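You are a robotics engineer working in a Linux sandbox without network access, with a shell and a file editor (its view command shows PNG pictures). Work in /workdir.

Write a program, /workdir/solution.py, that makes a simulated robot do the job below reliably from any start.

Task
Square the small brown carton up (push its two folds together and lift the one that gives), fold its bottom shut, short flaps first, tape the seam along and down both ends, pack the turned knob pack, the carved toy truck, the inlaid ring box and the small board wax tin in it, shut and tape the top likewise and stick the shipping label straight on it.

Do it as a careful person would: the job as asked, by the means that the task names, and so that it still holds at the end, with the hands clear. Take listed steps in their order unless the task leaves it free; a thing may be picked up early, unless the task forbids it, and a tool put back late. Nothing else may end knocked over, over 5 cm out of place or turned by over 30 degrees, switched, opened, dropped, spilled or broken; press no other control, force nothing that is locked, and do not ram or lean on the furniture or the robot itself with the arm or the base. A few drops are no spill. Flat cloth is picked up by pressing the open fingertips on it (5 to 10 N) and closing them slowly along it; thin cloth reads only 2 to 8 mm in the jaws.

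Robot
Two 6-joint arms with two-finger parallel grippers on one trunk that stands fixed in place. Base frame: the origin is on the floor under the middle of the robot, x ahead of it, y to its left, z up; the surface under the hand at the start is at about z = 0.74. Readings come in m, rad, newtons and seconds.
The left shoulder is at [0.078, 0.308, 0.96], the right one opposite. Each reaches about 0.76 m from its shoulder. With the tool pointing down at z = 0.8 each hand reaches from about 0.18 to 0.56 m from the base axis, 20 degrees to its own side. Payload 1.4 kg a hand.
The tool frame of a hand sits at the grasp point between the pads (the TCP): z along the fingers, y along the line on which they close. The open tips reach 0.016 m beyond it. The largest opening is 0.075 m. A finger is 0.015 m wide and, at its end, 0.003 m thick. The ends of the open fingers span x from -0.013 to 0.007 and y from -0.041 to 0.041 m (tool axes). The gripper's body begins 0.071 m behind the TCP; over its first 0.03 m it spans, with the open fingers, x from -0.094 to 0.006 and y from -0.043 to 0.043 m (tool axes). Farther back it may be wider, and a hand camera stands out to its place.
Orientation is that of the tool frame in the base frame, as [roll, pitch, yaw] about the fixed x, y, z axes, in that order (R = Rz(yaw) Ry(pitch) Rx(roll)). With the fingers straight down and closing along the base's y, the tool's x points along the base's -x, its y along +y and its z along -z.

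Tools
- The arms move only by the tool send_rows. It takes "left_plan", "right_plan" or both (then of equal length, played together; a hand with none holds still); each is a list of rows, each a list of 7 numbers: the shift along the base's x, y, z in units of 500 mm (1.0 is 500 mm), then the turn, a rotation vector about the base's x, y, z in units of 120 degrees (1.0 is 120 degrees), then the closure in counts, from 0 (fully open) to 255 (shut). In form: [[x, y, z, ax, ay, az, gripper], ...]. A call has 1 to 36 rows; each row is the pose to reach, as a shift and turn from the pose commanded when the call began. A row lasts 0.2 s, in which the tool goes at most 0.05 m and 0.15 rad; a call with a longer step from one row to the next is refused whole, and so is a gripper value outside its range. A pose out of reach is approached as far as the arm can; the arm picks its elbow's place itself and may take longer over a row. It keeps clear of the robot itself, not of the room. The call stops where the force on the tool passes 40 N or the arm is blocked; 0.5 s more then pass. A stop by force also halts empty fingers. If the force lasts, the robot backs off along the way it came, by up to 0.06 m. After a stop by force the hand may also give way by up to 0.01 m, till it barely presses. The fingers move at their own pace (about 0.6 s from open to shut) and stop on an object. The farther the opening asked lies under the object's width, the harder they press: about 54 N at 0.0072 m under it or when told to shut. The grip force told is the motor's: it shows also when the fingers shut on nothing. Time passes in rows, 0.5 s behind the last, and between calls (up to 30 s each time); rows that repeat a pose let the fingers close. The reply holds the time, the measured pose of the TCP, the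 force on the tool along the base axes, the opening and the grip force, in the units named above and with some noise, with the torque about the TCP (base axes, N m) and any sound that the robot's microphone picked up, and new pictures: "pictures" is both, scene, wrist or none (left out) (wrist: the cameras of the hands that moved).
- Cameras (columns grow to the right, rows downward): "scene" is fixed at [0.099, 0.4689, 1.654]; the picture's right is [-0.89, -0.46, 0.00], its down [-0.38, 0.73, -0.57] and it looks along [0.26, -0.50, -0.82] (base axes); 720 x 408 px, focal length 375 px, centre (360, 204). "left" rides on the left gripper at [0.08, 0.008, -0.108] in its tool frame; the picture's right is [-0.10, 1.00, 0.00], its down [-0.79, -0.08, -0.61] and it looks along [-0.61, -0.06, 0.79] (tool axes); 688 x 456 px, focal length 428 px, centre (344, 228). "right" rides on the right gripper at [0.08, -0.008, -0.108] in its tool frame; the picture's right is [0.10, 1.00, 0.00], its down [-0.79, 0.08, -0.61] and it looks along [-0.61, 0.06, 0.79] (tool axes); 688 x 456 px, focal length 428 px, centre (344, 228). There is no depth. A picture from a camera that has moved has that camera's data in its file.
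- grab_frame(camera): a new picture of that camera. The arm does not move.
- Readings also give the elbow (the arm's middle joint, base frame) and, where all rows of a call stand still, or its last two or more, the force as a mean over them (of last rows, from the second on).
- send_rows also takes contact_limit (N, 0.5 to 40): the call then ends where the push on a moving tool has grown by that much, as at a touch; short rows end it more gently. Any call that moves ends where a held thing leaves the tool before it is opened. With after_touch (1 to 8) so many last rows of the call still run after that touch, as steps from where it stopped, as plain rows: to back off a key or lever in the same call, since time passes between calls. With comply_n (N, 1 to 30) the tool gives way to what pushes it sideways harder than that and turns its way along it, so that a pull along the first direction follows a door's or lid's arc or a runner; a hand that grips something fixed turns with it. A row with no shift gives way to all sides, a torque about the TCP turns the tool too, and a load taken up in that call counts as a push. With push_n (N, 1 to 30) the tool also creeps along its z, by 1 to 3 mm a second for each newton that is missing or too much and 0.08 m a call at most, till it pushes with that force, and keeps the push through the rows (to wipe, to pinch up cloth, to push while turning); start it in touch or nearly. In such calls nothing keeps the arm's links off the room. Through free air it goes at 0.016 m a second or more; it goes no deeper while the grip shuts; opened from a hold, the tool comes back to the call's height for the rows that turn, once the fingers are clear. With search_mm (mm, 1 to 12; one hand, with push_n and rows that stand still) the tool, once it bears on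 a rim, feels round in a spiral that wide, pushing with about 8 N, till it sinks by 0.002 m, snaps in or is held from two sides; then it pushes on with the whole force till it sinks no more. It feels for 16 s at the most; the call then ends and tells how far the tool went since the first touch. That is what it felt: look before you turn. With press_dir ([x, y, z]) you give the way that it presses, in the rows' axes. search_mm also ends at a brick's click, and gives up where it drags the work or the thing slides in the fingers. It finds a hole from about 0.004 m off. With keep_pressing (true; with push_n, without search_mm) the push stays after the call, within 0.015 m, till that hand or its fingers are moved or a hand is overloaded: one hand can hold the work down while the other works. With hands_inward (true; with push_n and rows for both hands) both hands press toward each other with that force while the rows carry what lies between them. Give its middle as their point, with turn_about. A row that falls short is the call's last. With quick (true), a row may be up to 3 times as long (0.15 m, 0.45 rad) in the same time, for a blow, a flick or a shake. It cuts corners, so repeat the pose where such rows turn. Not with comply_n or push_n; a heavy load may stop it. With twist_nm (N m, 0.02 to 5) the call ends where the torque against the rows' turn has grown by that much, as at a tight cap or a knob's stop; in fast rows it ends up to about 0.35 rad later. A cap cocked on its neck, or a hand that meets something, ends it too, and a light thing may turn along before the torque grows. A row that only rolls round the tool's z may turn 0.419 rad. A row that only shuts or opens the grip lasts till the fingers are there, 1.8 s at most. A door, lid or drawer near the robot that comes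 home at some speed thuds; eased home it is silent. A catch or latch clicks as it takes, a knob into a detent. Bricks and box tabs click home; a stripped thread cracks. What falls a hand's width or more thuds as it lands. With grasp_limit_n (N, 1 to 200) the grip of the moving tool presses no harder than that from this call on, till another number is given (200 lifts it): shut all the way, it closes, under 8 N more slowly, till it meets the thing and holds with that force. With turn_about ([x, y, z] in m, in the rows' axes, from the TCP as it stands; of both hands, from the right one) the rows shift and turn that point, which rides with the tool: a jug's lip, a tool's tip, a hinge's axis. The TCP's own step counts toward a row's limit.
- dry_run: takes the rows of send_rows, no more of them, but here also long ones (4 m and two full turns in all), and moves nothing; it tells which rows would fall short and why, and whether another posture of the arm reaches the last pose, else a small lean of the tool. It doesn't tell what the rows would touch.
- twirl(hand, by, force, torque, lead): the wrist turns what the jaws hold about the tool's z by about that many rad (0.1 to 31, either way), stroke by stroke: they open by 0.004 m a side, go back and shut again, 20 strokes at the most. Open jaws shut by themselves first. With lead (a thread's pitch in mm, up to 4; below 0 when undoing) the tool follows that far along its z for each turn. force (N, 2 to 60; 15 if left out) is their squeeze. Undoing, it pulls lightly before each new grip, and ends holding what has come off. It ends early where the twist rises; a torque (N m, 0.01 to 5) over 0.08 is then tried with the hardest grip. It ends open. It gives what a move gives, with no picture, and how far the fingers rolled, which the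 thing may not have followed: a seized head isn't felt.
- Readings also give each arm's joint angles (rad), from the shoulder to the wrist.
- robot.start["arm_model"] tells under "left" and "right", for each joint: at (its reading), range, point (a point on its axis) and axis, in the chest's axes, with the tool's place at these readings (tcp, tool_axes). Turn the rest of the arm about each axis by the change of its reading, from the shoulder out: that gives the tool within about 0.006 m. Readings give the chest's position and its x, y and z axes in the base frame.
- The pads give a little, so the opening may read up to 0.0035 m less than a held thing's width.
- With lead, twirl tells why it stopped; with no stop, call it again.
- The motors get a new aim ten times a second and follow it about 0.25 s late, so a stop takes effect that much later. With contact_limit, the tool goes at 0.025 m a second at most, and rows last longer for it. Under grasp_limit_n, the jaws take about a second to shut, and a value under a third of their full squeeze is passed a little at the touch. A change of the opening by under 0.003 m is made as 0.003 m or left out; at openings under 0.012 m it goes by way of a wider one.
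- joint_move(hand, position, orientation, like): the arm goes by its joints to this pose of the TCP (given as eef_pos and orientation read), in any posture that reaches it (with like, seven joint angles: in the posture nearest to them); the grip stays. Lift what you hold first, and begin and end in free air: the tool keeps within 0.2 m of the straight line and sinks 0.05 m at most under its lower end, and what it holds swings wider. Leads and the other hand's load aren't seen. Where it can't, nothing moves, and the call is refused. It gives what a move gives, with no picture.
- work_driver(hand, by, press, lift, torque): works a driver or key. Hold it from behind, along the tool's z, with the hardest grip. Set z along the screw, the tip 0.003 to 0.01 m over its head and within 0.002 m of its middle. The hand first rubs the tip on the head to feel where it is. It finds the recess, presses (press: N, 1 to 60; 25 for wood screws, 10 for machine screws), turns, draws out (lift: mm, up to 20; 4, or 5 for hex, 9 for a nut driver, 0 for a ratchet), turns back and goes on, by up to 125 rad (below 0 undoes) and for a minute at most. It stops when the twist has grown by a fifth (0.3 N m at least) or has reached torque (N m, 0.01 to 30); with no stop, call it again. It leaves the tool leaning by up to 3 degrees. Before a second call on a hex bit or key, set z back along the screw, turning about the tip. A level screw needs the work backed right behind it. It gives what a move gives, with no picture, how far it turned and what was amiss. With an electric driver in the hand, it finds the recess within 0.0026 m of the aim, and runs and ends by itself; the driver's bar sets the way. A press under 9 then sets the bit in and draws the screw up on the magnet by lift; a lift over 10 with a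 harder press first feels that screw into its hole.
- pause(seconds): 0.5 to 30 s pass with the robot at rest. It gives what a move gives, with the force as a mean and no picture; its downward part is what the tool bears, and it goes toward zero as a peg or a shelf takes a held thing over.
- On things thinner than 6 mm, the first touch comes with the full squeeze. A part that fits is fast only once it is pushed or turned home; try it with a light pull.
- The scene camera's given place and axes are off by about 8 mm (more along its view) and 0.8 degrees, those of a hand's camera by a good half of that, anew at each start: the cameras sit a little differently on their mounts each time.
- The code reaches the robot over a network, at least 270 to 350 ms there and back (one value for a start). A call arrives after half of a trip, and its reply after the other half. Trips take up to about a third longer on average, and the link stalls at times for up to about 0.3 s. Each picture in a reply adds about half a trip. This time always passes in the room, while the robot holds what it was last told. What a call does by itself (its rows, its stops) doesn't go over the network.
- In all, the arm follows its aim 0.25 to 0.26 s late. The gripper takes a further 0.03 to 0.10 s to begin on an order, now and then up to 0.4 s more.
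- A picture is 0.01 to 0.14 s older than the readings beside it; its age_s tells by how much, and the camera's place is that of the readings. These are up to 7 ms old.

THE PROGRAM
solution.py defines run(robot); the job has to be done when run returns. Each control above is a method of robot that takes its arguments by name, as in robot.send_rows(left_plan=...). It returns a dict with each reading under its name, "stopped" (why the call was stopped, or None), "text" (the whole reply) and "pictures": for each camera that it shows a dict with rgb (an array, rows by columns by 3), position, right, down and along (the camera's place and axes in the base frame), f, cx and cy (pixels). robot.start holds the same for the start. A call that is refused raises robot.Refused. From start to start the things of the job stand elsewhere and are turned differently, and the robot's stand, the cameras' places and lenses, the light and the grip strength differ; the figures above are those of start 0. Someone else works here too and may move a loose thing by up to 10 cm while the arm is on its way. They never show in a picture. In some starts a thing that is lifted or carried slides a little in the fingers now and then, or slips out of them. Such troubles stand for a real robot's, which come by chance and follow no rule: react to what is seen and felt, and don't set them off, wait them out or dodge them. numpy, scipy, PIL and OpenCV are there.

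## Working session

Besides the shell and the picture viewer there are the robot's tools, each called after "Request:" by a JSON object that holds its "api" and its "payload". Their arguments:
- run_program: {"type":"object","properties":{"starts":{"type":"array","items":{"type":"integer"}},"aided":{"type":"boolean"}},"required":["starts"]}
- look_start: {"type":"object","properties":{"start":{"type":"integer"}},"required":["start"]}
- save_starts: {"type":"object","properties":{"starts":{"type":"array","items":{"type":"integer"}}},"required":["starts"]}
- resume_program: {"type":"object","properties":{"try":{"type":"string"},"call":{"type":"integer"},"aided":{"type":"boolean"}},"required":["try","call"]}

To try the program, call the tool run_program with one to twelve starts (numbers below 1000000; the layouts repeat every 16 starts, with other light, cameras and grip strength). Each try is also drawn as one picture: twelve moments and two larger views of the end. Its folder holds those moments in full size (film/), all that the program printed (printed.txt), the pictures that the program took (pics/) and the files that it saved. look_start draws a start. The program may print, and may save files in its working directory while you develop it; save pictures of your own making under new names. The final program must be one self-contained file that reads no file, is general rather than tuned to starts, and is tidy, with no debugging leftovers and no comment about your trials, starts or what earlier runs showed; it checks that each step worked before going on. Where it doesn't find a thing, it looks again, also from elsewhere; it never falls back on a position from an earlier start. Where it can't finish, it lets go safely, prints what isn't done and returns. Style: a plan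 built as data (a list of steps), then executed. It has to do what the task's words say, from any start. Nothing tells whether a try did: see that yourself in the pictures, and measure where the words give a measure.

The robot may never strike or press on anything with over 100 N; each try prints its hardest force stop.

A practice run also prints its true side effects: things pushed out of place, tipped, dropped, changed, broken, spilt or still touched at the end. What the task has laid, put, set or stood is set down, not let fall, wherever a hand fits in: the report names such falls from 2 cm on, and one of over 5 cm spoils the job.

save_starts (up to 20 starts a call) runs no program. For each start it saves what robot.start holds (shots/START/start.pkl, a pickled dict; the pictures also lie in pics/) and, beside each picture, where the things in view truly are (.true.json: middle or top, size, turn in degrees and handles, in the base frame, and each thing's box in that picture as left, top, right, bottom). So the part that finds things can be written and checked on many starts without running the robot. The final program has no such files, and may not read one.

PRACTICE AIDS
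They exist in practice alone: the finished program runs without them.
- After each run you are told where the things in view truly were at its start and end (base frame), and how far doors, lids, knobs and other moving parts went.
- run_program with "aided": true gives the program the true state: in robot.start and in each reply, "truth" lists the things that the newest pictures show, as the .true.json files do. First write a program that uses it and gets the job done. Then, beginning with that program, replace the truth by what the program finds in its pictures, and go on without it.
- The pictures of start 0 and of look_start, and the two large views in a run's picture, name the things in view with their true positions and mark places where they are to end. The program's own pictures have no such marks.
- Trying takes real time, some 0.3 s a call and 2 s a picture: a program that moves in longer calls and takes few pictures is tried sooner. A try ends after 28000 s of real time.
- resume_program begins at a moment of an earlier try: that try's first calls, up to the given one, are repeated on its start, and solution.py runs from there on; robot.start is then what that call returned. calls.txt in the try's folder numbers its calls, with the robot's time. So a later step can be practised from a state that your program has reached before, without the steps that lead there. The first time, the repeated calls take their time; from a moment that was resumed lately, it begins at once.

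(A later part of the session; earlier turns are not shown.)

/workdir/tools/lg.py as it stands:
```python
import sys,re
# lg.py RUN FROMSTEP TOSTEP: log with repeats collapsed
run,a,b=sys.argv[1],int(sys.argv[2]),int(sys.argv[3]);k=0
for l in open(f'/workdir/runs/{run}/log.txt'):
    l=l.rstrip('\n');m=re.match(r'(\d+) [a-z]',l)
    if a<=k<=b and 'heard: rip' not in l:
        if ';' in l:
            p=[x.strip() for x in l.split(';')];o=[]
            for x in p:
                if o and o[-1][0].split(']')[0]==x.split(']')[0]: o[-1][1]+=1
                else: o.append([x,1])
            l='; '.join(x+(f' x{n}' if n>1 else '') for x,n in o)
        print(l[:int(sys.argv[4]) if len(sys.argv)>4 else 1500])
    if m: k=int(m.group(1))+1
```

```bash
cd /workdir && for s in 27 28 30 26 32; do echo "== $s"; python3 tools/lg.py 099_start$s 4 5 2000 | grep -v '^#' | sed -E 's/^(.{0,0}).*(.{230})$/..\2/' | cut -c1-240;  python3 tools/lg.py 099_start$s 13 14 2000 | grep -v '^#' | grep -v '^  \[' | cut -c1-150; done
```

```text
== 27
  ShortFolding 34 36 15 -1 -16 19 -3 -14 -112 10 | 0.5
[-6 -7] [0.2 0.3] [1 -0]; #143 l[-103 33 231] F[4 0 -1] r[102 36 230] F[-3 -1 -0] lb=14 lW=86 rb=16 c[321 -141 866]-45/90
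[12 14] [1.1 0.9] [2 3] 14 16; #144 l[-89 32 226] F[5 0 -2] r[85 36 224] F[-4 -1 -0] lb=28 lW=85 rb=32 c[321 -141 866]-45/90
[27 32] [1.1 0.7] [3 2] 28 32; #145 l[-76 30 217] F[4 0 -2] r[69 33 211] F[-3 -1 -1] bb=-2 lb=42 lW=85 rb=50 c[321 -141 866]-45/90
[43 52] [0.8 0.5] [-0 -3] 42 50; #146 l[-65 31 203] F[1 0 -2] r[61 33 198] F[-1 0 -4] bb=-2 fb=-2 lb=58 lW=86 rb=64 c[323 -142 866]-45/90
[62 68] [0.5 0.8] [-4 -5] 58 64; #147 l[-58 32 189] F[-1 1 -2] r[59 32 184] F[0 -0 -4] bb=-2 fb=-2 lb=72 lW=87 rb=77 c[324 -144 866]-45/90
[77 82] [0.5 0.8] [-8 -6] 72 77; #148 l[-56 32 181] F[-2 1 -3] r[60 31 170] F[2 -1 -4] bb=-2 fb=-2 lb=80 lW=88 rb=91 c[325 -144 866]-45/90
[86 97] [0.7 1.1] [-10 -8] 80 91; #149 l[-60 32 170] F[-3 1 -2] r[63 31 161] F[3 0 -5] bb=-2 fb=-2 lb=92 lW=87 rb=101 c[325 -144 866]-45/90
[97 107] [0.5 1.6] [-8 -9] 92 101; #150 l[-67 33 160] F[-2 1 -1] r[71 31 154] F[4 0 -6] bb=-2 fb=-2 lb=104 lW=87 rb=112 c[325 -144 866]-45/90
[110 119] [0.6 1.9] [-6 -7] 104 112; #151 l[-72 32 152] F[-3 -0 -1] r[80 30 149] F[5 0 -6] bb=-2 fb=-2 lb=116 lW=87 rb=125 c[325 -144 866]-45/90
[122 131] [0.7 1.9] [-7 -5] 116 125; #152 l[-75 32 148] F[-4 0 -1] r[91 30 140] F[5 -0 -3] bb=-2 fb=-2 lb=122 lW=87 rb=148 c[325 -144 866]-45/90
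[129 152] [0.8 1.6] [-9 -4] 122 148; #153 l[-79 32 143] F[-4 0 0] r[93 30 139] F[5 -0 -2] bb=-2 fb=-2 lb=130 lW=87 rb=151 c[325 -144 866]-45/90
[136 155] [0.8 1.4] [-9 -3] 130 151; #154 l[-81 32 141] F[-5 -0 0] r[93 30 139] F[4 -0 -2] bb=-2 fb=-2 lb=134 lW=88 rb=151 c[325 -144 866]-45/90
[140 154] [0.8 1.2] [-9 -3] 134 151; #155 l[-81 32 140] F[-5 0 1] r[92 30 139] F[4 -0 -2] bb=-2 fb=-2 lb=135 lW=88 rb=151 c[325 -144 866]-45/90
[141 154] [0.8 1.1] [-9 -3] 135 151; #156 l[-81 32 140] F[-5 0 1] r[92 30 139] F[3 -0 -1]
[141 154] [0.8 0.9] [-9 -3] 135 151; #158 l[-66 34 193] F[-1 -0 1] r[66 33 196] F[-0 0 0] bb=-2 fb=-2 lb=82 lW=87 rb=91 c[325 -144 866]-45/90
  see #168 [396 -86 -44] 0.67 n5 sk87 [0 84 -0 84] err[7 15 0]1
4 fold the short bottom flaps #168 cpu3 real717 m268 bb=-2 fb=-2 lb=82 lW=87 rb=91 c[325 -144 866]-45/90
  LongFolding -1 52 35 23 -78 38 1 -42 | 0.3
[-5 -5] [-0.0 -1.5] [2 4] 82 91; #173 l[0 64 236] F[0 -4 -1] r[-3 -69 231] F[0 5 -0] bb=15 fb=14 lb=82 lW=89 rb=91 c[324 -144 866]-46/90
[16 12] [0.8 1.1] [-1 5] 15 14 82 91; #174 l[2 55 228] F[-1 -6 -3] r[-6 -57 229] F[1 8 -3] bb=24 fb=23 lb=83 lW=90 rb=91 c[325 -144 866]-47/90
[27 24] [0.9 1.1] [4 4] 24 23 83 91; #175 l[1 42 222] F[-2 -5 -3] r[-6 -44 221] F[1 7 -4] bb=35 fb=39 ft=2 lb=86 lW=90 rb=91 c[324 -146 866]-47/90
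[41 41] [0.7 1.0] [1 3] 35 39 86 91; #176 l[1 30 209] F[-2 -3 -3] r[-5 -31 207] F[0 4 -4] bb=52 fb=56 ft=2 lb=87 lW=90 rb=91 c[324 -145 866]-47/90
[59 61] [0.6 0.7] [-2 0] 52 56 87 91; #177 l[1 25 198] F[-0 -2 -5] r[-4 -21 188] F[0 2 -4] bb=66 bt=2 fb=78 lb=89 lW=90 rb=91 c[325 -145 866]-47/90
[71 83] [0.8 0.7] [-2 -4] 66 78 89 91; #178 l[1 23 186] F[-1 -0 -5] r[-3 -20 181] F[0 0 -4] bb=80 bt=2 fb=85 lb=89 lW=90 rb=91 c[326 -144 866]-47/90
[83 90] [0.8 0.7] [-3 -5] 80 85 89 91; #180 l[-1 41 222] F[-0 0 -0] r[-1 -43 223] F[-0 0 0] bb=47 fb=50 lb=87 lW=90 rb=91 c[324 -145 866]-47/90
  see #191 [392 -86 -46] 0.80 n5 sk92 [53 84 48 84] err[6 13 0]1
5 fold the long bottom flaps #191 cpu2 real798 m268 bb=47 fb=50 lb=87 lW=90 rb=91 c[324 -145 866]-47/90
  ShortFolding 39 38 18 -2 -26 21 -2 -11 -107 12 | 0.6
[-7 -6] [-0.2 0.3] [0 3]; #514 l[-103 41 159] F[3 -0 0] r[104 40 155] F[-4 -1 1] ft=-4 lt=14 lW=90 rt=15 c[435 -43 792]-41/90
[12 12] [0.9 1.1] [2 5] 14 15; #515 l[-93 41 155] F[5 -0 -2] r[73 42 155] F[-4 -2 1] ft=-4 lt=24 lW=90 rt=39 c[435 -43 792]-41/90
[23 40] [1.0 0.3] [3 -9] 24 39; #516 l[-80 41 148] F[4 -0 -2] r[57 37 130] F[-1 -1 -1] ft=-4 lt=36 lW=90 rt=62 c[435 -43 792]-41/90
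[38 66] [0.7 0.3] [2 -10] 36 62; #517 l[-70 41 139] F[3 -0 -3] r[54 37 119] F[-0 -1 -2] ft=-4 lt=48 lW=90 rt=71 c[435 -43 792]-41/90
[52 77] [0.7 0.4] [-1 -11] 48 71; #518 l[-63 40 127] F[2 -0 -3] r[54 36 108] F[1 0 -3] ft=-4 lt=61 lW=90 rt=80 c[435 -43 792]-41/90
[66 87] [0.7 0.7] [-4 -11] 61 80; #519 l[-58 40 115] F[-1 -0 -2] r[54 36 93] F[2 -0 -2] ft=-4 lt=72 lW=90 rt=94 c[435 -43 792]-41/90
[79 101] [0.5 0.6] [-7 -14] 72 94; #520 l[-59 40 105] F[-2 -0 -2] r[59 36 87] F[3 -0 -3] ft=-4 lt=81 lW=90 rt=101 c[435 -43 792]-41/90
[89 108] [0.6 1.1] [-6 -12] 81 101; #521 l[-66 41 95] F[-2 -0 -2] r[66 36 81] F[3 0 -4] ft=-4 lt=93 lW=90 rt=109 c[435 -43 792]-41/90
[102 117] [0.6 1.5] [-2 -9] 93 109; #522 l[-74 41 82] F[-2 -0 -1] r[77 36 76] F[5 0 -5] ft=-4 lt=111 lW=90 rt=122 c[435 -43 792]-41/90
[120 130] [0.5 1.8] [-2 -5] 111 122; #523 l[-78 41 77] F[-3 -0 -1] r[86 36 69] F[5 0 -4] ft=-4 lt=121 lW=90 rt=138 c[435 -43 792]-41/90
[130 145] [0.7 1.8] [-3 -4] 121 138; #524 l[-82 40 72] F[-4 -0 -0] r[89 36 66] F[6 0 -4] ft=-4 lt=131 lW=90 rt=144 c[435 -43 792]-41/90
[138 150] [0.8 1.8] [-4 -4] 131 144; #525 l[-83 39 71] F[-4 -0 -1] r[89 36 66] F[6 0 -4] ft=-4 lt=132 lW=90 rt=144 c[435 -43 792]-41/90
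[140 150] [0.9 1.8] [-4 -4] 132 144; #526 l[-84 39 70] F[-4 -0 -0] r[89 36 66] F[6 0 -4] ft=-4 lt=135 lW=90 rt=144 c[435 -43 792]-41/90
[142 150] [0.9 1.8] [-4 -4] 135 144; #527 l[-84 40 69] F[-4 -0 0] r[89 36 66] F[6 0 -4]
[143 150] [0.9 1.8] [-4 -4] 135 144; #529 l[-66 40 122] F[-0 -0 0] r[65 38 119] F[0 -0 1] ft=-4 lt=82 lW=90 rt=87 c[435 -43 792]-41/90
  see #539 [397 -94 -39] 0.75 n5 sk90 [5 84 -1 84] err[3 13 2]2
13 fold the short top flaps #539 cpu3 real1883 m268 ft=-4 lt=82 lW=90 rt=87 c[435 -43 792]-41/90
  LongFolding -0 52 35 15 -74 38 -0 -45 | 0.0
[-7 -5] [0.1 -0.3] [7 2] 82 87; #546 l[-2 62 165] F[-0 -4 -1] r[-4 -67 162] F[1 5 -1] bt=15 ft=15 lt=82 lW=90 rt=87 c[432 -43 792]-40/90
[18 13] [0.7 1.0] [-2 1] 15 15 82 87; #547 l[1 60 148] F[-1 -7 -2] r[-8 -63 149] F[1 10 -5] bt=21 ft=20 lt=82 lW=90 rt=87 c[433 -43 792]-40/90
[25 21] [0.9 1.6] [13 13] 21 20 82 87; #548 l[5 60 151] F[-1 -9 -4] r[-13 -60 141] F[1 12 -5] bt=23 ft=23 lt=82 lW=90 rt=87 c[438 -41 792]-42/90
[24 28] [1.2 1.6] [11 20] 23 23 82 87; #549 l[1 75 162] F[0 -1 0] r[-4 -72 161] F[0 0 1] bt=9 ft=11 lt=82 lW=90 rt=87 c[438 -41 792]-42/90
  see #560 [398 -94 -41] 0.75 n5 sk90 [12 84 9 84] err[5 11 2]1
  ShortFolding 34 31 26 -8 -17 13 2 -15 -104 14 | 1.3
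[-8 -4] [0.6 0.0] [0 3] 9 8 82 87; #567 l[-90 33 168] F[1 0 -0] r[81 31 155] F[-1 -0 1]
[22 34] [0.1 -0.0] [-10 -3] 9 8 82 87; #568 l[-72 33 152] F[-1 0 0] r[51 22 123] F[-0 -1 0]
[42 74] [-0.1 -0.1] [-8 -18] 9 8 82 87; #569 l[-71 33 125] F[-0 0 -0] r[55 23 104] F[0 -0 -0]
[63 91] [-0.0 0.0] [3 -15] 9 8 82 87; #570 l[-77 34 101] F[-0 0 -0] r[63 23 90] F[1 0 -1] bt=9 ft=8 lt=85 lW=90 rt=99 c[438 -41 792]-42/90
[94 106] [0.1 0.3] [7 -12] 9 8 85 99; #571 l[-79 33 83] F[-0 0 -2] r[74 24 76] F[3 1 -2] bt=9 ft=8 lt=115 lW=90 rt=121 c[438 -41 792]-42/90
[122 128] [0.4 0.7] [-4 -14] 9 8 115 121; #572 l[-85 33 76] F[-4 0 -1] r[82 24 70] F[4 1 -2] bt=9 ft=8 lt=127 lW=90 rt=133 c[438 -41 792]-42/90
[137 140] [0.7 1.0] [-6 -12] 9 8 127 133; #573 l[-88 32 75] F[-5 0 0] r[87 24 69] F[4 1 -2] bt=9 ft=8 lt=133 lW=90 rt=139 c[438 -41 792]-42/90
[142 146] [0.8 1.0] [-4 -10] 9 8 133 139; #574 l[-88 32 75] F[-5 0 0] r[87 24 69] F[4 1 -2]
[142 146] [0.8 1.0] [-4 -10] 9 8 133 139; #575 l[-88 32 75] F[-5 0 0] r[87 24 69] F[4 1 -2]
[142 146] [0.8 1.0] [-4 -10] 9 8 133 139; #577 l[-69 35 120] F[-1 -0 1] r[67 32 121] F[-0 -0 1] bt=9 ft=8 lt=82 lW=90 rt=87 c[438 -41 792]-42/90
  see #588 [399 -93 -41] 0.60 n5 sk90 [11 84 7 84] err[5 11 2]1
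  TROUBLE #588 fold_long: a long flap does not stay folded
  see #601 [398 -94 -42] 0.71 n5 sk90 [10 84 10 84] err[6 11 2]0
  LongFolding -0 52 35 15 -74 38 -0 -46 | 0.0
[-4 -4] [-0.1 0.4] [2 -0] 9 8 82 87; #607 l[-1 58 164] F[-2 -3 -0] r[-1 -60 171] F[1 3 -1] bt=16 ft=19 lt=82 lW=90 rt=87 c[434 -42 792]-41/90
[21 18] [0.4 0.5] [-3 -8] 16 19 82 87; #608 l[4 63 146] F[-2 -7 -2] r[-0 -46 165] F[0 10 -7] bt=27 ft=19 lt=82 lW=89 rt=87 c[434 -41 792]-41/90
[23 31] [1.0 1.5] [16 -8] 27 19 82 87; #609 l[0 72 166] F[-0 -1 0] r[1 -65 171] F[0 2 -2] bt=13 ft=11 lt=82 lW=89 rt=87 c[434 -41 792]-41/90
  see #620 [396 -95 -41] 0.75 n5 sk90 [15 84 10 84] err[7 11 2]-0
  ShortFolding 40 34 24 -0 5 19 8 -15 -120 22 | 2.1
[-5 -5] [1.4 -0.6] [-1 -1] 10 8 82 87; #626 l[-88 37 169] F[2 0 -1] r[81 38 155] F[0 1 -0]
[23 33] [0.4 0.0] [-12 -3] 10 8 82 87; #627 l[-67 36 152] F[1 0 -1] r[51 31 127] F[0 0 -1]
[45 71] [0.2 0.2] [-12 -17] 10 8 82 87; #628 l[-68 36 124] F[1 0 -2] r[57 32 107] F[0 1 -2]
[65 88] [0.4 0.4] [2 -10] 10 8 82 87; #629 l[-76 38 103] F[1 0 -2] r[61 32 90] F[1 1 -3] bt=10 ft=8 lt=83 lW=89 rt=100 c[434 -41 792]-41/90
[91 107] [0.5 0.8] [8 -12] 10 8 83 100; #630 l[-77 38 86] F[1 0 -3] r[71 32 77] F[3 1 -3] bt=10 ft=8 lt=108 lW=89 rt=117 c[434 -41 792]-41/90
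[117 124] [0.7 1.0] [-0 -12] 10 8 108 117; #631 l[-83 38 76] F[-1 0 -3] r[79 32 70] F[4 2 -3] bt=10 ft=8 lt=125 lW=89 rt=130 c[434 -42 792]-41/90
[135 137] [0.8 1.3] [-4 -11] 10 8 125 130; #632 l[-88 37 70] F[-3 0 -2] r[87 32 67] F[5 2 -3] bt=10 ft=8 lt=138 lW=89 rt=142 c[434 -42 792]-41/90
[147 148] [0.8 1.4] [-4 -9] 10 8 138 142; #634 l[-67 39 121] F[2 0 -1] r[64 41 124] F[1 0 -1] bt=10 ft=8 lt=84 lW=89 rt=87 c[434 -42 793]-41/90
  see #645 [396 -95 -40] 0.75 n5 sk90 [15 84 7 84] err[5 11 1]1
  TROUBLE #645 fold_long: a long flap does not stay folded
  see #657 [395 -95 -40] 0.79 n5 sk90 [15 84 12 84] err[5 11 1]1
  LongFolding -0 52 35 15 -74 38 -0 -46 | 0.0
[-6 -6] [0.0 2.6] [7 -0] 10 8 84 87; #663 l[-3 57 162] F[-2 -3 -0] r[1 -61 171] F[1 7 -3] bt=16 ft=19 lt=84 lW=89 rt=87 c[427 -42 793]-39/90
[23 17] [0.4 1.2] [-1 -8] 16 19 84 87; #664 l[-1 46 153] F[-1 -6 -4] r[0 -43 163] F[1 8 -5] bt=31 ft=30 lt=85 lW=90 rt=87 c[427 -43 793]-39/90
[36 34] [0.9 1.2] [2 -8] 31 30 85 87; #665 l[-1 31 141] F[-2 -4 -4] r[0 -30 152] F[1 6 -7] bt=44 ft=46 lt=87 lW=90 rt=87 c[427 -43 793]-39/90
[55 49] [0.7 1.1] [-2 -10] 44 46 87 87; #666 l[0 24 130] F[-1 -2 -5] r[1 -23 140] F[0 4 -8] bt=55 ft=60 lt=88 lW=90 rt=88 c[427 -43 792]-39/90
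[68 61] [0.8 1.3] [-4 -9] 55 60 88 88; #667 l[0 20 120] F[-1 -0 -6] r[2 -22 126] F[0 2 -9] bt=66 ft=72 lt=89 lW=90 rt=88 c[427 -43 792]-39/90
[79 73] [1.0 1.4] [-6 -5] 66 72 89 88; #668 l[0 21 116] F[-2 0 -7] r[1 -22 113] F[0 0 -7] bt=78 ft=76 lt=89 lW=90 rt=89 c[427 -43 792]-39/90
[83 85] [1.1 1.3] [-5 -3] 78 76 89 89; #670 l[-2 39 150] F[-0 0 -1] r[0 -44 153] F[0 3 -2] bt=45 ft=44 lt=87 lW=90 rt=87 c[427 -43 792]-39/90
  see #680 [390 -98 -38] 0.77 n5 sk90 [50 84 47 84] err[4 11 2]1
14 fold the long top flaps #680 cpu17 real2137 m268 bt=45 ft=44 lt=87 lW=90 rt=87 c[427 -43 792]-39/90
== 28
  ShortFolding 34 36 17 -2 -14 20 -3 -15 -114 12 | 0.2
[-6 -6] [-0.4 0.2] [1 3]; #197 l[-103 33 232] F[4 0 -1] r[102 34 228] F[-3 -0 -0] lb=14 lW=82 rb=13 c[340 -135 866]-45/90
[12 14] [1.1 0.8] [1 4] 14 13; #198 l[-90 32 227] F[5 0 -2] r[88 36 224] F[-5 -2 0] fb=-2 lb=26 lW=82 rb=26 c[341 -134 866]-45/90
[26 29] [1.0 0.7] [2 4] 26 26; #199 l[-78 31 220] F[4 0 -3] r[79 36 219] F[-4 -1 -1] bb=-3 fb=-3 lb=39 lW=82 rb=36 c[342 -135 866]-45/90
[40 39] [0.9 0.8] [0 1] 39 36; #200 l[-68 32 211] F[3 0 -4] r[70 35 211] F[-4 -1 -2] bb=-3 fb=-3 lb=49 lW=84 rb=48 c[346 -139 866]-45/90
[53 51] [1.0 0.7] [-3 -2] 49 48; #201 l[-60 36 197] F[0 1 -3] r[61 30 196] F[-2 -2 -2] bb=-2 fb=-2 lb=65 lW=87 rb=65 c[348 -142 866]-46/90
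[70 70] [0.6 0.6] [-7 -5] 65 65; #202 l[-56 35 185] F[-2 1 -2] r[59 29 179] F[-0 -1 -3] bb=-2 fb=-2 lb=76 lW=87 rb=82 c[348 -142 866]-46/90
[81 88] [0.5 0.8] [-9 -6] 76 82; #203 l[-56 36 177] F[-3 1 -2] r[60 28 164] F[2 -1 -3] bb=-2 fb=-2 lb=84 lW=87 rb=98 c[348 -142 866]-46/90
[90 104] [0.5 0.9] [-10 -11] 84 98; #204 l[-66 38 165] F[-2 1 -1] r[65 27 155] F[3 -1 -5] bb=-2 fb=-2 lb=97 lW=88 rb=111 c[348 -142 866]-46/90
[104 115] [0.5 1.6] [-5 -10] 97 111; #205 l[-76 37 152] F[-2 -1 -0] r[76 26 145] F[5 1 -5] bb=-2 fb=-2 lb=117 lW=88 rb=129 c[349 -142 866]-46/90
[124 132] [0.4 1.8] [-4 -9] 117 129; #206 l[-79 36 147] F[-4 -1 -1] r[90 26 139] F[6 1 -4] bb=-2 fb=-2 lb=125 lW=87 rb=150 c[349 -143 866]-46/90
[132 152] [0.8 1.7] [-5 -5] 125 150; #207 l[-83 37 143] F[-4 -1 -1] r[90 26 138] F[6 1 -4] bb=-2 fb=-2 lb=134 lW=87 rb=151 c[349 -143 866]-46/90
[140 152] [0.8 1.7] [-6 -5] 134 151; #208 l[-83 36 142] F[-4 -1 -1] r[91 26 138] F[6 1 -4] bb=-2 fb=-2 lb=135 lW=87 rb=151 c[349 -143 866]-46/90
[141 153] [0.8 1.7] [-6 -5] 135 151; #209 l[-84 36 141] F[-4 -1 -0] r[91 26 138] F[6 1 -4] bb=-2 fb=-2 lb=137 lW=87 rb=151 c[349 -143 866]-46/90
[143 153] [0.8 1.7] [-6 -5] 137 151; #211 l[-67 34 192] F[-0 -0 1] r[66 33 195] F[-0 0 0] bb=-2 fb=-2 lb=83 lW=87 rb=92 c[349 -144 866]-46/90
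  see #221 [404 -91 -46] 0.77 n5 sk88 [-2 84 -0 84] err[-3 -1 0]-0
4 fold the short bottom flaps #221 cpu3 real778 m268 bb=-2 fb=-2 lb=83 lW=87 rb=92 c[349 -144 866]-46/90
  LongFolding -2 52 34 25 -69 38 0 -41 | 0.0
[-4 -5] [-0.1 0.3] [3 1] 83 92; #226 l[-3 64 231] F[-1 -5 -1] r[-3 -68 233] F[0 5 -1] bb=13 fb=13 lb=84 lW=89 rb=92 c[348 -145 866]-47/90
[17 13] [0.8 1.0] [4 3] 13 13 84 92; #227 l[-3 45 223] F[-2 -5 -2] r[-5 -58 225] F[1 7 -2] bb=32 fb=23 lb=84 lW=89 rb=92 c[350 -145 866]-48/90
[38 25] [0.6 0.9] [3 8] 32 23 84 92; #228 l[-2 33 212] F[-0 -4 -4] r[-5 -44 218] F[0 4 -2] bb=49 fb=38 lb=86 lW=89 rb=92 c[350 -144 866]-48/90
[55 42] [0.8 0.6] [-1 5] 49 38 86 92; #229 l[-3 28 200] F[1 -3 -5] r[-5 -31 206] F[0 5 -4] bb=64 bt=3 fb=54 lb=88 lW=89 rb=92 c[351 -143 866]-48/90
[68 62] [0.9 0.9] [-0 1] 64 54 88 92; #230 l[-3 24 184] F[0 -2 -5] r[-5 -21 186] F[0 2 -4] bb=82 bt=4 fb=78 ft=-2 lb=89 lW=89 rb=92 c[352 -142 866]-48/90
[86 84] [0.9 0.8] [-1 -4] 82 78 89 92; #232 l[-2 42 223] F[-1 0 0] r[-2 -44 223] F[-0 1 -1] bb=49 fb=45 lb=87 lW=89 rb=92 c[351 -144 866]-48/90
  see #243 [406 -93 -49] 0.71 n5 sk90 [46 84 51 84] err[-2 -2 0]-1
5 fold the long bottom flaps #243 cpu2 real851 m268 bb=49 fb=45 lb=87 lW=89 rb=92 c[351 -144 866]-48/90
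  ShortFolding 37 38 17 -1 -18 20 -0 -12 -107 14 | 0.5
[-6 -5] [-0.5 -0.2] [1 2]; #562 l[-102 37 160] F[3 -0 -1] r[103 37 156] F[-3 -0 0] lt=13 lW=89 rt=14 c[471 -48 792]-48/90
[13 13] [0.9 0.9] [1 4] 13 14; #563 l[-88 37 155] F[4 -0 -2] r[80 36 151] F[-4 -1 1] lt=25 lW=89 rt=34 c[471 -48 792]-48/90
[28 36] [0.9 0.5] [1 -1] 25 34; #564 l[-75 38 146] F[3 -0 -3] r[64 35 135] F[-2 -1 -1] lt=39 lW=89 rt=55 c[471 -48 792]-48/90
[43 58] [0.7 0.4] [-1 -4] 39 55; #565 l[-64 38 136] F[2 -0 -3] r[56 34 116] F[-0 -0 -3] lt=52 lW=89 rt=72 c[471 -48 792]-48/90
[58 79] [0.8 0.6] [-5 -8] 52 72; #566 l[-58 38 124] F[-0 -0 -3] r[55 33 102] F[1 -0 -2] lt=63 lW=89 rt=85 c[471 -48 792]-48/90
[71 93] [0.5 0.5] [-7 -10] 63 85; #567 l[-55 38 113] F[-2 -1 -2] r[56 32 93] F[2 1 -4] lt=74 lW=89 rt=95 c[471 -48 792]-48/90
[82 102] [0.5 1.1] [-10 -12] 74 95; #568 l[-60 38 103] F[-2 -0 -2] r[61 33 87] F[3 1 -5] lt=83 lW=89 rt=103 c[471 -48 792]-48/90
[92 110] [0.6 1.6] [-6 -10] 83 103; #569 l[-66 38 92] F[-2 -0 -2] r[70 32 81] F[4 1 -7] lt=97 lW=89 rt=113 c[471 -48 792]-48/90
< truncated lines 131-220 >
...5/90
  LongFolding -0 52 35 18 -75 38 0 -40 | 0.0
[-6 -6] [-0.0 0.3] [6 2] 82 87; #586 l[1 64 165] F[-1 -5 -1] r[-0 -67 164] F[0 5 -1] bt=12 ft=15 lt=82 lW=90 rt=87 c[459 -27 792]-44/90
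[15 13] [0.8 1.0] [-2 -0] 12 15 82 87; #587 l[3 59 153] F[-1 -7 -3] r[-2 -61 151] F[-0 9 -4] bt=21 ft=21 lt=82 lW=90 rt=87 c[459 -27 792]-44/90
[24 22] [1.0 1.3] [8 11] 21 21 82 87; #588 l[3 58 147] F[-1 -9 -4] r[-6 -64 139] F[-0 14 -7] bt=23 ft=23 lt=83 lW=90 rt=87 c[459 -27 792]-44/90
[27 24] [1.2 2.0] [13 24] 23 23 83 87; #589 l[0 72 163] F[-0 -1 1] r[-3 -74 159] F[0 2 0] bt=8 ft=12 lt=82 lW=90 rt=87 c[459 -27 792]-44/90
  see #599 [396 -78 -44] 0.74 n5 sk90 [12 84 8 84] err[-10 -4 2]0
  ShortFolding 44 36 20 2 -9 21 -2 -18 -118 13 | 1.8
[-5 -4] [-0.0 0.0] [-0 7] 8 9 82 87; #604 l[-85 41 168] F[0 0 0] r[80 41 155] F[-0 -1 2]
[26 35] [0.0 -0.1] [-12 -4] 8 9 82 87; #605 l[-66 40 148] F[-0 -0 0] r[48 30 123] F[0 0 0]
[48 75] [-0.1 -0.0] [-10 -18] 8 9 82 87; #606 l[-67 41 121] F[-0 -0 -0] r[54 32 99] F[0 -0 -0] bt=8 ft=9 lt=82 lW=90 rt=91 c[459 -27 792]-44/90
[70 96] [0.0 0.0] [1 -13] 8 9 82 91; #607 l[-73 42 100] F[-0 0 -1] r[62 32 83] F[1 -0 -1] bt=8 ft=9 lt=88 lW=90 rt=108 c[459 -27 792]-44/90
[96 114] [0.2 0.3] [5 -13] 8 9 88 108; #608 l[-75 41 83] F[-1 0 -1] r[76 33 71] F[2 1 -1] bt=8 ft=9 lt=115 lW=90 rt=129 c[459 -27 792]-44/90
[120 134] [0.4 0.6] [-2 -11] 8 9 115 129; #609 l[-81 41 76] F[-2 0 -2] r[86 34 66] F[3 1 -2] bt=8 ft=9 lt=130 lW=90 rt=140 c[459 -27 792]-44/90
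[133 147] [0.7 0.9] [-4 -7] 8 9 130 140; #610 l[-86 41 70] F[-3 0 -1] r[86 34 66] F[3 1 -2] bt=8 ft=9 lt=144 lW=90 rt=141 c[459 -27 792]-44/90
[145 148] [0.8 1.0] [-4 -7] 8 9 144 141; #612 l[-66 43 121] F[-0 0 1] r[64 42 118] F[0 -1 1] bt=8 ft=9 lt=87 lW=90 rt=87 c[459 -27 792]-44/90
  see #622 [397 -77 -44] 0.73 n5 sk90 [8 84 11 84] err[-9 -2 2]-0
  TROUBLE #622 fold_long: a long flap does not stay folded
  see #634 [398 -77 -44] 0.64 n5 sk90 [7 84 11 84] err[-9 -1 2]-0
  LongFolding -0 52 35 17 -76 38 0 -40 | 0.0
[-5 -5] [0.1 4.4] [1 -3] 8 9 87 87; #642 l[-3 57 163] F[-2 -3 -0] r[2 -59 177] F[0 10 -5] bt=14 ft=18 lt=87 lW=90 rt=87 c[455 -27 792]-43/90
[22 18] [0.4 1.8] [-2 -14] 14 18 87 87; #643 l[-3 41 151] F[-2 -4 -3] r[2 -39 169] F[0 13 -8] bt=30 ft=35 lt=87 lW=90 rt=87 c[455 -27 792]-43/90
[42 34] [0.6 1.9] [-0 -16] 30 35 87 87; #644 l[-2 28 139] F[-2 -2 -4] r[2 -25 156] F[1 9 -10] bt=45 ft=52 lt=87 lW=90 rt=87 c[455 -27 792]-43/90
[59 49] [0.6 1.7] [-3 -16] 45 52 87 87; #645 l[-3 24 130] F[-0 -1 -6] r[3 -23 137] F[0 7 -10] bt=58 ft=61 lt=88 lW=90 rt=88 c[455 -27 792]-43/90
[68 62] [0.9 1.7] [-4 -7] 58 61 88 88; #646 l[-2 22 123] F[-1 -0 -6] r[2 -27 118] F[-0 4 -11] bt=74 ft=70 lt=89 lW=90 rt=89 c[455 -27 792]-43/90
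[76 79] [1.0 1.9] [-5 1] 74 70 89 89; #647 l[-3 20 118] F[-2 0 -6] r[1 -27 109] F[-0 3 -10] bt=83 ft=76 lt=89 lW=90 rt=89 c[455 -27 792]-43/90
[81 89] [1.0 1.8] [-6 2] 83 76 89 89; #649 l[-3 39 149] F[-2 1 -0] r[1 -42 159] F[-0 6 -4] bt=49 ft=45 lt=87 lW=90 rt=87 c[455 -27 792]-43/90
  see #660 [395 -81 -43] 0.77 n5 sk90 [50 84 47 84] err[-7 -3 2]-0
14 fold the long top flaps #660 cpu10 real2167 m274 bt=49 ft=45 lt=87 lW=90 rt=87 c[455 -27 792]-43/90
== 26
  ShortFolding 40 39 16 2 -19 21 -10 -18 -113 14 | 0.5
[-6 -6] [-0.3 -0.7] [2 8]; #197 l[-109 42 229] F[5 -0 -1] r[101 27 224] F[-3 -2 -0] ft=2 lb=14 lW=78 rb=12 c[345 -108 866]-44/90
[7 17] [2.1 0.8] [4 8] 14 12; #198 l[-107 42 228] F[6 -0 -2] r[85 26 222] F[-5 -2 -1] bb=-3 fb=-2 ft=2 lb=19 lW=78 rb=24 c[343 -105 866]-45/90
[9 32] [2.4 1.0] [5 4] 19 24; #199 l[-97 41 226] F[8 -0 -1] r[79 28 219] F[-5 -2 -2] bb=-4 fb=-3 ft=2 lb=28 lW=79 rb=33 c[345 -107 866]-45/90
[19 39] [1.8 1.0] [5 2] 28 33; #200 l[-82 41 219] F[7 -1 -2] r[67 28 211] F[-4 -2 -3] bb=-5 fb=-3 ft=2 lb=42 lW=83 rb=51 c[352 -116 866]-45/90
[37 54] [1.2 0.9] [4 -3] 42 51; #201 l[-67 40 204] F[3 -0 -2] r[57 28 195] F[-2 -1 -5] bb=-2 fb=-2 ft=2 lb=60 lW=87 rb=72 c[357 -123 866]-45/90
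[60 72] [0.7 1.1] [-1 -8] 60 72; #202 l[-63 43 186] F[1 1 -2] r[56 27 173] F[1 -2 -7] bb=-2 fb=-2 ft=2 lb=78 lW=88 rb=93 c[359 -125 866]-45/90
[79 94] [0.5 1.9] [-1 -9] 78 93; #203 l[-73 44 157] F[1 0 -1] r[67 24 151] F[3 -2 -8] bb=-2 fb=-2 ft=2 lb=113 lW=88 rb=124 c[359 -125 866]-45/90
[117 120] [-0.0 2.6] [-1 -9] 113 124; #204 NOTE None ['left hand out of reach, approached as far as the arm can: row 7 (row 7: the arm would meet the other arm; short by 0.005']
  #205 realigned left
  #206 realigned right
[159 144] [0.0 0.3] [-3 -1] 153 150; #208 l[-66 40 195] F[0 -0 0] r[64 38 195] F[-0 -0 0] ft=2 lb=92 lW=88 rb=88 c[366 -127 866]-43/90
  see #218 [412 -75 -44] 0.77 n5 sk89 [-1 84 -1 84] err[-4 -8 0]-1
4 fold the short bottom flaps #218 cpu3 real834 m262 lb=92 lW=88 rb=88 c[366 -127 866]-43/90
  LongFolding -2 52 35 23 -68 39 -0 -37 | 0.0
[-5 -5] [0.0 -0.1] [1 1] 92 88; #224 l[-1 66 232] F[-0 -5 -2] r[-3 -67 234] F[0 4 0] bb=13 fb=15 lb=92 lW=88 rb=88 c[366 -127 866]-44/90
[15 13] [0.9 0.8] [4 2] 13 15 92 88; #225 l[-2 46 223] F[-2 -5 -2] r[-5 -58 225] F[0 7 -2] bb=34 fb=26 lb=92 lW=88 rb=88 c[366 -127 866]-44/90
[37 25] [0.6 0.9] [3 8] 34 26 92 88; #226 l[-2 34 211] F[-1 -4 -4] r[-5 -46 218] F[0 6 -3] bb=52 bt=2 fb=38 lb=92 lW=88 rb=88 c[367 -126 866]-44/90
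[55 40] [0.8 0.8] [2 7] 52 38 92 88; #227 l[-2 29 199] F[1 -3 -5] r[-5 -33 206] F[0 4 -3] bb=68 bt=3 fb=56 lb=92 lW=88 rb=89 c[367 -125 866]-44/90
[68 60] [0.9 0.7] [1 3] 68 56 92 89; #228 l[-2 27 186] F[1 -2 -5] r[-5 -25 188] F[0 3 -4] bb=83 bt=4 fb=79 ft=-2 lb=92 lW=88 rb=90 c[368 -125 866]-44/90
[84 81] [0.9 0.8] [1 -1] 83 79 92 90; #230 l[-2 43 224] F[-0 0 0] r[-3 -43 223] F[0 -1 1] bb=50 bt=2 fb=46 lb=92 lW=88 rb=88 c[367 -126 866]-44/90
  see #241 [413 -75 -44] 0.80 n5 sk88 [47 84 50 84] err[-5 -8 0]-0
5 fold the long bottom flaps #241 cpu2 real913 m262 bb=50 bt=2 fb=46 lb=92 lW=88 rb=88 c[367 -126 866]-44/90
  ShortFolding 34 38 17 -1 -12 18 -2 -12 -109 15 | 0.2
[-6 -5] [0.2 0.1] [0 4]; #574 l[-106 34 159] F[5 0 -1] r[103 32 155] F[-3 0 -0] lt=15 lW=88 rt=14 c[478 -26 792]-45/90
[10 13] [1.6 0.9] [2 6] 15 14; #575 l[-95 34 155] F[5 -0 -2] r[82 33 151] F[-5 -1 1] lt=26 lW=88 rt=35 c[478 -26 792]-45/90
[21 35] [1.1 0.6] [3 1] 26 35; #576 l[-84 34 148] F[5 -0 -2] r[63 31 138] F[-3 -1 -1] lt=37 lW=88 rt=56 c[478 -26 792]-45/90
[35 57] [0.9 0.5] [4 -8] 37 56; #577 l[-73 34 137] F[3 -0 -2] r[57 31 126] F[-1 0 -3] lt=52 lW=88 rt=68 c[478 -26 792]-45/90
[51 69] [0.7 0.6] [2 -9] 52 68; #578 l[-65 34 125] F[2 -0 -3] r[54 30 110] F[1 -0 -2] lt=65 lW=88 rt=83 c[479 -26 792]-45/90
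[66 85] [0.8 0.6] [-0 -11] 65 83; #579 l[-61 34 113] F[1 0 -3] r[56 30 98] F[2 0 -4] lt=77 lW=88 rt=95 c[479 -26 792]-45/90
[81 97] [0.7 1.0] [-3 -10] 77 95; #580 l[-66 34 96] F[-1 -0 -2] r[64 30 90] F[3 1 -6] lt=95 lW=88 rt=107 c[479 -26 792]-45/90
[101 107] [0.5 1.8] [-2 -6] 95 107; #581 l[-79 35 78] F[-1 -0 -1] r[75 29 79] F[4 -0 -5] lt=120 lW=88 rt=126 c[479 -26 792]-45/90
[129 125] [0.2 1.8] [-2 -4] 120 126; #582 l[-87 35 69] F[-2 -0 -1] r[80 28 76] F[6 2 -7] lt=135 lW=88 rt=130 c[479 -26 792]-45/90
[146 132] [0.6 2.5] [-3 -2] 135 130; #583 l[-89 34 68] F[-2 -0 -1] r[81 28 75] F[7 2 -7] lt=139 lW=88 rt=130 c[479 -26 792]-45/90
[149 134] [0.7 2.7] [-2 -2] 139 130; #584 l[-89 34 68] F[-3 -0 -1] r[81 28 76] F[7 2 -7]
[149 134] [0.7 2.7] [-2 -2] 139 130; #586 l[-66 34 121] F[-0 -0 0] r[65 32 125] F[-0 0 -0] lt=84 lW=88 rt=86 c[479 -26 792]-45/90
  see #597 [418 -86 -45] 0.71 n5 sk90 [1 84 1 84] err[-0 -9 2]-0
13 fold the short top flaps #597 cpu3 real1948 m262 lt=84 lW=88 rt=86 c[479 -26 792]-45/90
  LongFolding -0 52 35 21 -66 38 1 -38 | 0.0
[-4 -6] [-0.2 0.8] [5 0] 84 86; #602 l[0 69 159] F[-1 -5 -1] r[-2 -68 162] F[0 5 -1] bt=13 ft=9 lt=85 lW=88 rt=86 c[479 -27 792]-45/90
[12 12] [1.1 1.0] [5 2] 13 9 85 86; #603 l[2 51 154] F[-2 -7 -1] r[-4 -57 155] F[1 6 -1] bt=25 ft=26 lt=86 lW=89 rt=86 c[481 -29 792]-45/90
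[31 25] [0.8 0.7] [4 5] 25 26 86 86; #604 l[1 33 140] F[-2 -5 -3] r[-4 -46 149] F[0 5 -3] bt=37 ft=48 lt=88 lW=89 rt=87 c[481 -29 792]-45/90
[55 39] [0.6 0.7] [0 5] 37 48 88 87; #605 l[1 25 125] F[-1 -3 -4] r[-4 -35 138] F[0 4 -4] bt=52 ft=67 lt=89 lW=89 rt=88 c[481 -29 792]-45/90
[73 55] [0.7 0.7] [-2 3] 52 67 89 88; #606 l[1 23 116] F[1 -2 -5] r[-4 -26 122] F[0 3 -4] bt=72 ft=78 lt=89 lW=89 rt=89 c[481 -29 792]-45/90
[82 75] [0.8 0.8] [-2 -0] 72 78 89 89; #607 l[1 24 114] F[-0 -1 -4] r[-4 -24 106] F[0 2 -4] bt=90 ft=80 lt=90 lW=89 rt=90 c[481 -29 792]-45/90
[84 93] [0.8 0.8] [-2 -1] 80; #609 l[-1 41 147] F[-0 0 1] r[0 -41 152] F[-0 -0 0] bt=53 ft=47 lt=88 lW=89 rt=88 c[481 -29 792]-45/90
  see #620 [418 -88 -46] 0.78 n5 sk90 [53 84 48 84] err[-2 -9 2]-1
14 fold the long top flaps #620 cpu2 real1996 m262 bt=53 ft=47 lt=88 lW=89 rt=88 c[481 -29 792]-45/90
== 32
  ShortFolding 32 35 16 -3 -23 18 -5 -19 -114 13 | 0.4
[-6 -6] [-0.1 0.1] [0 -0]; #177 l[-104 32 231] F[4 0 -1] r[104 34 230] F[-4 -1 -0] lb=14 lW=83 rb=14 c[342 -125 866]-41/90
[12 12] [1.1 1.1] [1 3] 14 14; #178 l[-92 30 227] F[5 0 -2] r[87 35 224] F[-5 -2 0] bb=-2 lb=26 lW=83 rb=32 c[342 -125 866]-41/90
[24 30] [1.0 0.8] [2 3] 26 32; #179 l[-79 29 220] F[4 0 -3] r[71 32 215] F[-3 -1 -2] bb=-4 fb=-2 lb=40 lW=84 rb=50 c[344 -126 866]-41/90
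[39 48] [0.9 0.6] [1 -3] 40 50; #180 l[-69 30 210] F[3 0 -4] r[64 32 200] F[-2 -0 -3] bb=-4 fb=-2 lb=53 lW=86 rb=66 c[348 -129 866]-41/90
[53 64] [0.9 0.7] [-2 -4] 53 66; #181 l[-60 33 196] F[0 1 -2] r[62 30 184] F[-0 -1 -3] bb=-4 fb=-2 lb=68 lW=88 rb=82 c[351 -133 866]-41/90
[69 82] [0.5 0.7] [-6 -4] 68 82; #182 l[-57 32 185] F[-2 1 -2] r[63 29 168] F[1 -1 -3] bb=-4 fb=-2 lb=80 lW=88 rb=99 c[351 -133 866]-41/90
[82 100] [0.4 0.9] [-9 -6] 80 99; #183 l[-63 34 173] F[-2 1 -2] r[67 28 160] F[3 -0 -5] bb=-4 fb=-2 lb=94 lW=88 rb=110 c[351 -133 866]-41/90
[94 111] [0.5 1.5] [-5 -7] 94 110; #184 l[-72 36 157] F[-2 1 -0] r[78 25 149] F[4 -1 -5] bb=-4 fb=-2 lb=117 lW=88 rb=128 c[352 -133 866]-41/90
[115 129] [0.3 1.5] [-4 -6] 117 128; #185 l[-83 35 146] F[-3 -1 0] r[90 24 140] F[5 1 -4] bb=-4 fb=-2 lb=140 lW=89 rb=147 c[351 -134 866]-41/90
[138 150] [0.5 1.5] [-4 -4] 140 147; #186 l[-85 34 145] F[-4 -1 -1] r[95 25 140] F[5 0 -3] bb=-4 fb=-2 lb=143 lW=89 rb=154 c[351 -134 866]-41/90
[140 157] [0.9 1.3] [-4 -2] 143 154; #187 l[-85 34 144] F[-4 -1 -1] r[95 25 140] F[4 0 -3]
[141 157] [0.9 1.2] [-4 -2] 143 154; #188 l[-87 33 142] F[-4 -1 -0] r[95 25 140] F[4 0 -2] bb=-4 fb=-2 lb=148 lW=89 rb=154 c[351 -134 866]-41/90
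[146 157] [0.9 1.1] [-4 -2] 148 154; #190 l[-67 33 193] F[-0 -0 1] r[66 31 194] F[-0 -0 0] bb=-4 fb=-2 lb=89 lW=88 rb=93 c[352 -133 866]-41/90
  see #201 [409 -73 -40] 0.80 n5 sk88 [-2 84 -4 84] err[4 6 0]1
4 fold the short bottom flaps #201 cpu3 real765 m278 bb=-4 fb=-2 lb=89 lW=88 rb=93 c[352 -133 866]-41/90
  LongFolding -1 52 35 19 -73 38 0 -44 | 0.0
[-5 -5] [0.1 -0.7] [1 3] 89 93; #208 l[0 66 234] F[-0 -5 -2] r[-3 -68 235] F[0 6 -1] bb=13 fb=14 lb=89 lW=87 rb=93 c[351 -133 866]-41/90
[14 12] [0.9 1.2] [2 1] 13 14 89 93; #209 l[-0 46 224] F[-2 -5 -2] r[-5 -54 227] F[1 5 -1] bb=34 fb=29 lb=89 lW=87 rb=93 c[351 -133 866]-41/90
[37 29] [0.6 0.7] [3 4] 34 29 89 93; #210 l[-1 34 211] F[-0 -4 -4] r[-5 -41 218] F[1 5 -4] bb=52 fb=43 lb=89 lW=87 rb=93 c[351 -133 866]-41/90
[55 44] [0.8 0.8] [1 3] 52 43 89 93; #211 l[0 30 201] F[1 -3 -6] r[-4 -30 205] F[0 4 -4] bb=65 bt=2 fb=59 lb=89 lW=87 rb=93 c[352 -132 866]-41/90
[66 62] [1.0 0.8] [1 0] 65 59 89 93; #212 l[0 26 187] F[0 -2 -5] r[-4 -23 188] F[0 2 -4] bb=82 bt=2 fb=81 lb=90 lW=87 rb=93 c[352 -132 866]-41/90
[82 82] [1.0 0.8] [1 -3] 82 81 90 93; #214 l[-1 43 225] F[1 -0 0] r[-1 -43 224] F[-0 -0 0] bb=48 bt=2 fb=47 lb=89 lW=87 rb=93 c[352 -133 866]-41/90
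  see #224 [409 -74 -40] 0.82 n5 sk87 [48 84 49 84] err[2 5 0]1
5 fold the long bottom flaps #224 cpu2 real845 m278 bb=48 bt=2 fb=47 lb=89 lW=87 rb=93 c[352 -133 866]-41/90
  ShortFolding 33 38 18 -1 -11 18 -2 -12 -109 13 | 0.3
[-6 -4] [0.1 -0.1] [1 2]; #518 l[-106 32 158] F[4 -0 -1] r[100 32 156] F[-3 -1 1] lt=15 lW=88 rt=14 c[460 -19 792]-45/90
[9 16] [1.5 0.8] [3 4] 15 14; #519 l[-95 32 154] F[6 -0 -1] r[85 31 151] F[-4 -0 0] lt=26 lW=88 rt=29 c[460 -19 792]-45/90
[21 32] [1.3 0.7] [4 3] 26 29; #520 l[-83 33 147] F[5 -0 -2] r[68 33 141] F[-3 -1 -1] lt=38 lW=88 rt=48 c[460 -19 792]-45/90
[35 51] [1.0 0.5] [4 -4] 38 48; #521 l[-72 33 136] F[3 -0 -2] r[58 33 125] F[-1 -1 -2] lt=54 lW=88 rt=68 c[460 -19 792]-45/90
[52 70] [0.7 0.5] [2 -8] 54 68; #522 l[-65 33 123] F[3 -0 -3] r[56 32 111] F[0 -0 -3] lt=68 lW=88 rt=80 c[460 -19 792]-45/90
[69 84] [0.8 0.7] [-0 -9] 68 80; #523 l[-61 33 109] F[2 0 -4] r[57 32 98] F[2 -0 -3] lt=83 lW=88 rt=95 c[460 -19 792]-45/90
[85 98] [0.9 0.8] [-4 -10] 83 95; #524 l[-62 33 93] F[-1 -0 -3] r[61 32 89] F[3 0 -4] lt=99 lW=87 rt=106 c[460 -19 792]-45/90
[103 107] [0.7 1.4] [-6 -10] 99 106; #525 l[-67 33 82] F[-3 -0 -0] r[65 32 82] F[4 -0 -5] lt=112 lW=87 rt=116 c[460 -19 792]-45/90
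[117 117] [0.5 1.7] [-8 -10] 112 116; #526 l[-75 33 74] F[-4 -0 0] r[71 32 77] F[5 -0 -5] lt=124 lW=87 rt=126 c[460 -19 792]-45/90
[131 125] [0.6 2.0] [-8 -9] 124 126; #527 l[-81 32 66] F[-4 -0 1] r[81 31 67] F[5 -1 -3] lt=137 lW=87 rt=144 c[460 -20 792]-45/90
[143 142] [0.6 1.5] [-9 -8] 137 144; #528 l[-84 33 67] F[-4 -0 1] r[83 31 68] F[6 -0 -3] lt=138 lW=87 rt=144 c[461 -20 792]-45/90
[145 143] [0.7 1.6] [-6 -7] 138 144; #529 l[-84 33 67] F[-4 -0 1] r[83 31 68] F[6 -0 -3] lt=138 lW=88 rt=144 c[461 -20 792]-45/90
[145 143] [0.7 1.6] [-6 -7] 138 144; #531 l[-65 33 122] F[-0 -0 1] r[65 31 121] F[0 0 1] lt=84 lW=88 rt=87 c[462 -21 792]-45/90
  see #541 [414 -73 -44] 0.74 n5 sk90 [1 84 1 84] err[1 6 2]1
13 fold the short top flaps #541 cpu3 real1909 m279 lt=84 lW=88 rt=87 c[462 -21 792]-45/90
  LongFolding -1 52 35 19 -73 38 0 -40 | 0.0
  #543 realigned left
  #545 realigned left
  #547 realigned left
  TROUBLE #547 fold_long: the left hand was stopped on its way
  see #559 [413 -73 -44] 0.79 n5 sk90 [2 84 1 84] err[0 5 2]1
  LongFolding -1 52 35 19 -73 38 0 -40 | 0.0
[-5 -6] [0.0 -0.5] [5 4] 84 87; #565 l[-0 70 160] F[-1 -6 -1] r[-2 -67 162] F[0 5 -1] bt=14 ft=8 lt=84 lW=88 rt=87 c[461 -23 792]-45/90
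[11 14] [1.2 1.0] [4 2] 14 8 84 87; #566 l[1 53 155] F[-2 -8 -1] r[-5 -56 153] F[1 5 -2] bt=29 ft=22 lt=85 lW=89 rt=87 c[462 -27 792]-46/90
[29 27] [0.9 0.7] [4 7] 29 22 85 87; #567 l[1 31 140] F[-3 -4 -2] r[-5 -44 144] F[1 5 -3] bt=43 ft=48 lt=88 lW=89 rt=87 c[462 -27 792]-46/90
[56 44] [0.6 0.7] [-2 6] 43 48 88 87; #568 l[2 24 127] F[-0 -3 -5] r[-4 -32 130] F[0 4 -5] bt=61 ft=66 lt=89 lW=89 rt=88 c[462 -27 792]-46/90
[71 64] [0.9 0.9] [-3 4] 61 66 89 88; #569 l[2 22 117] F[0 -1 -6] r[-4 -26 107] F[0 3 -6] bt=88 ft=77 lt=90 lW=89 rt=90 c[462 -27 792]-46/90
[81 91] [1.0 1.1] [-3 1] 88 77 90 90; #571 l[-2 41 148] F[-0 0 -0] r[0 -42 152] F[-0 0 -1] bt=52 ft=45 lt=87 lW=89 rt=88 c[462 -27 792]-46/90
  see #581 [413 -78 -45] 0.86 n5 sk90 [53 84 46 84] err[1 6 2]1
14 fold the long top flaps #581 cpu3 real1977 m279 bt=52 ft=45 lt=87 lW=89 rt=88 c[462 -27 792]-46/90
```

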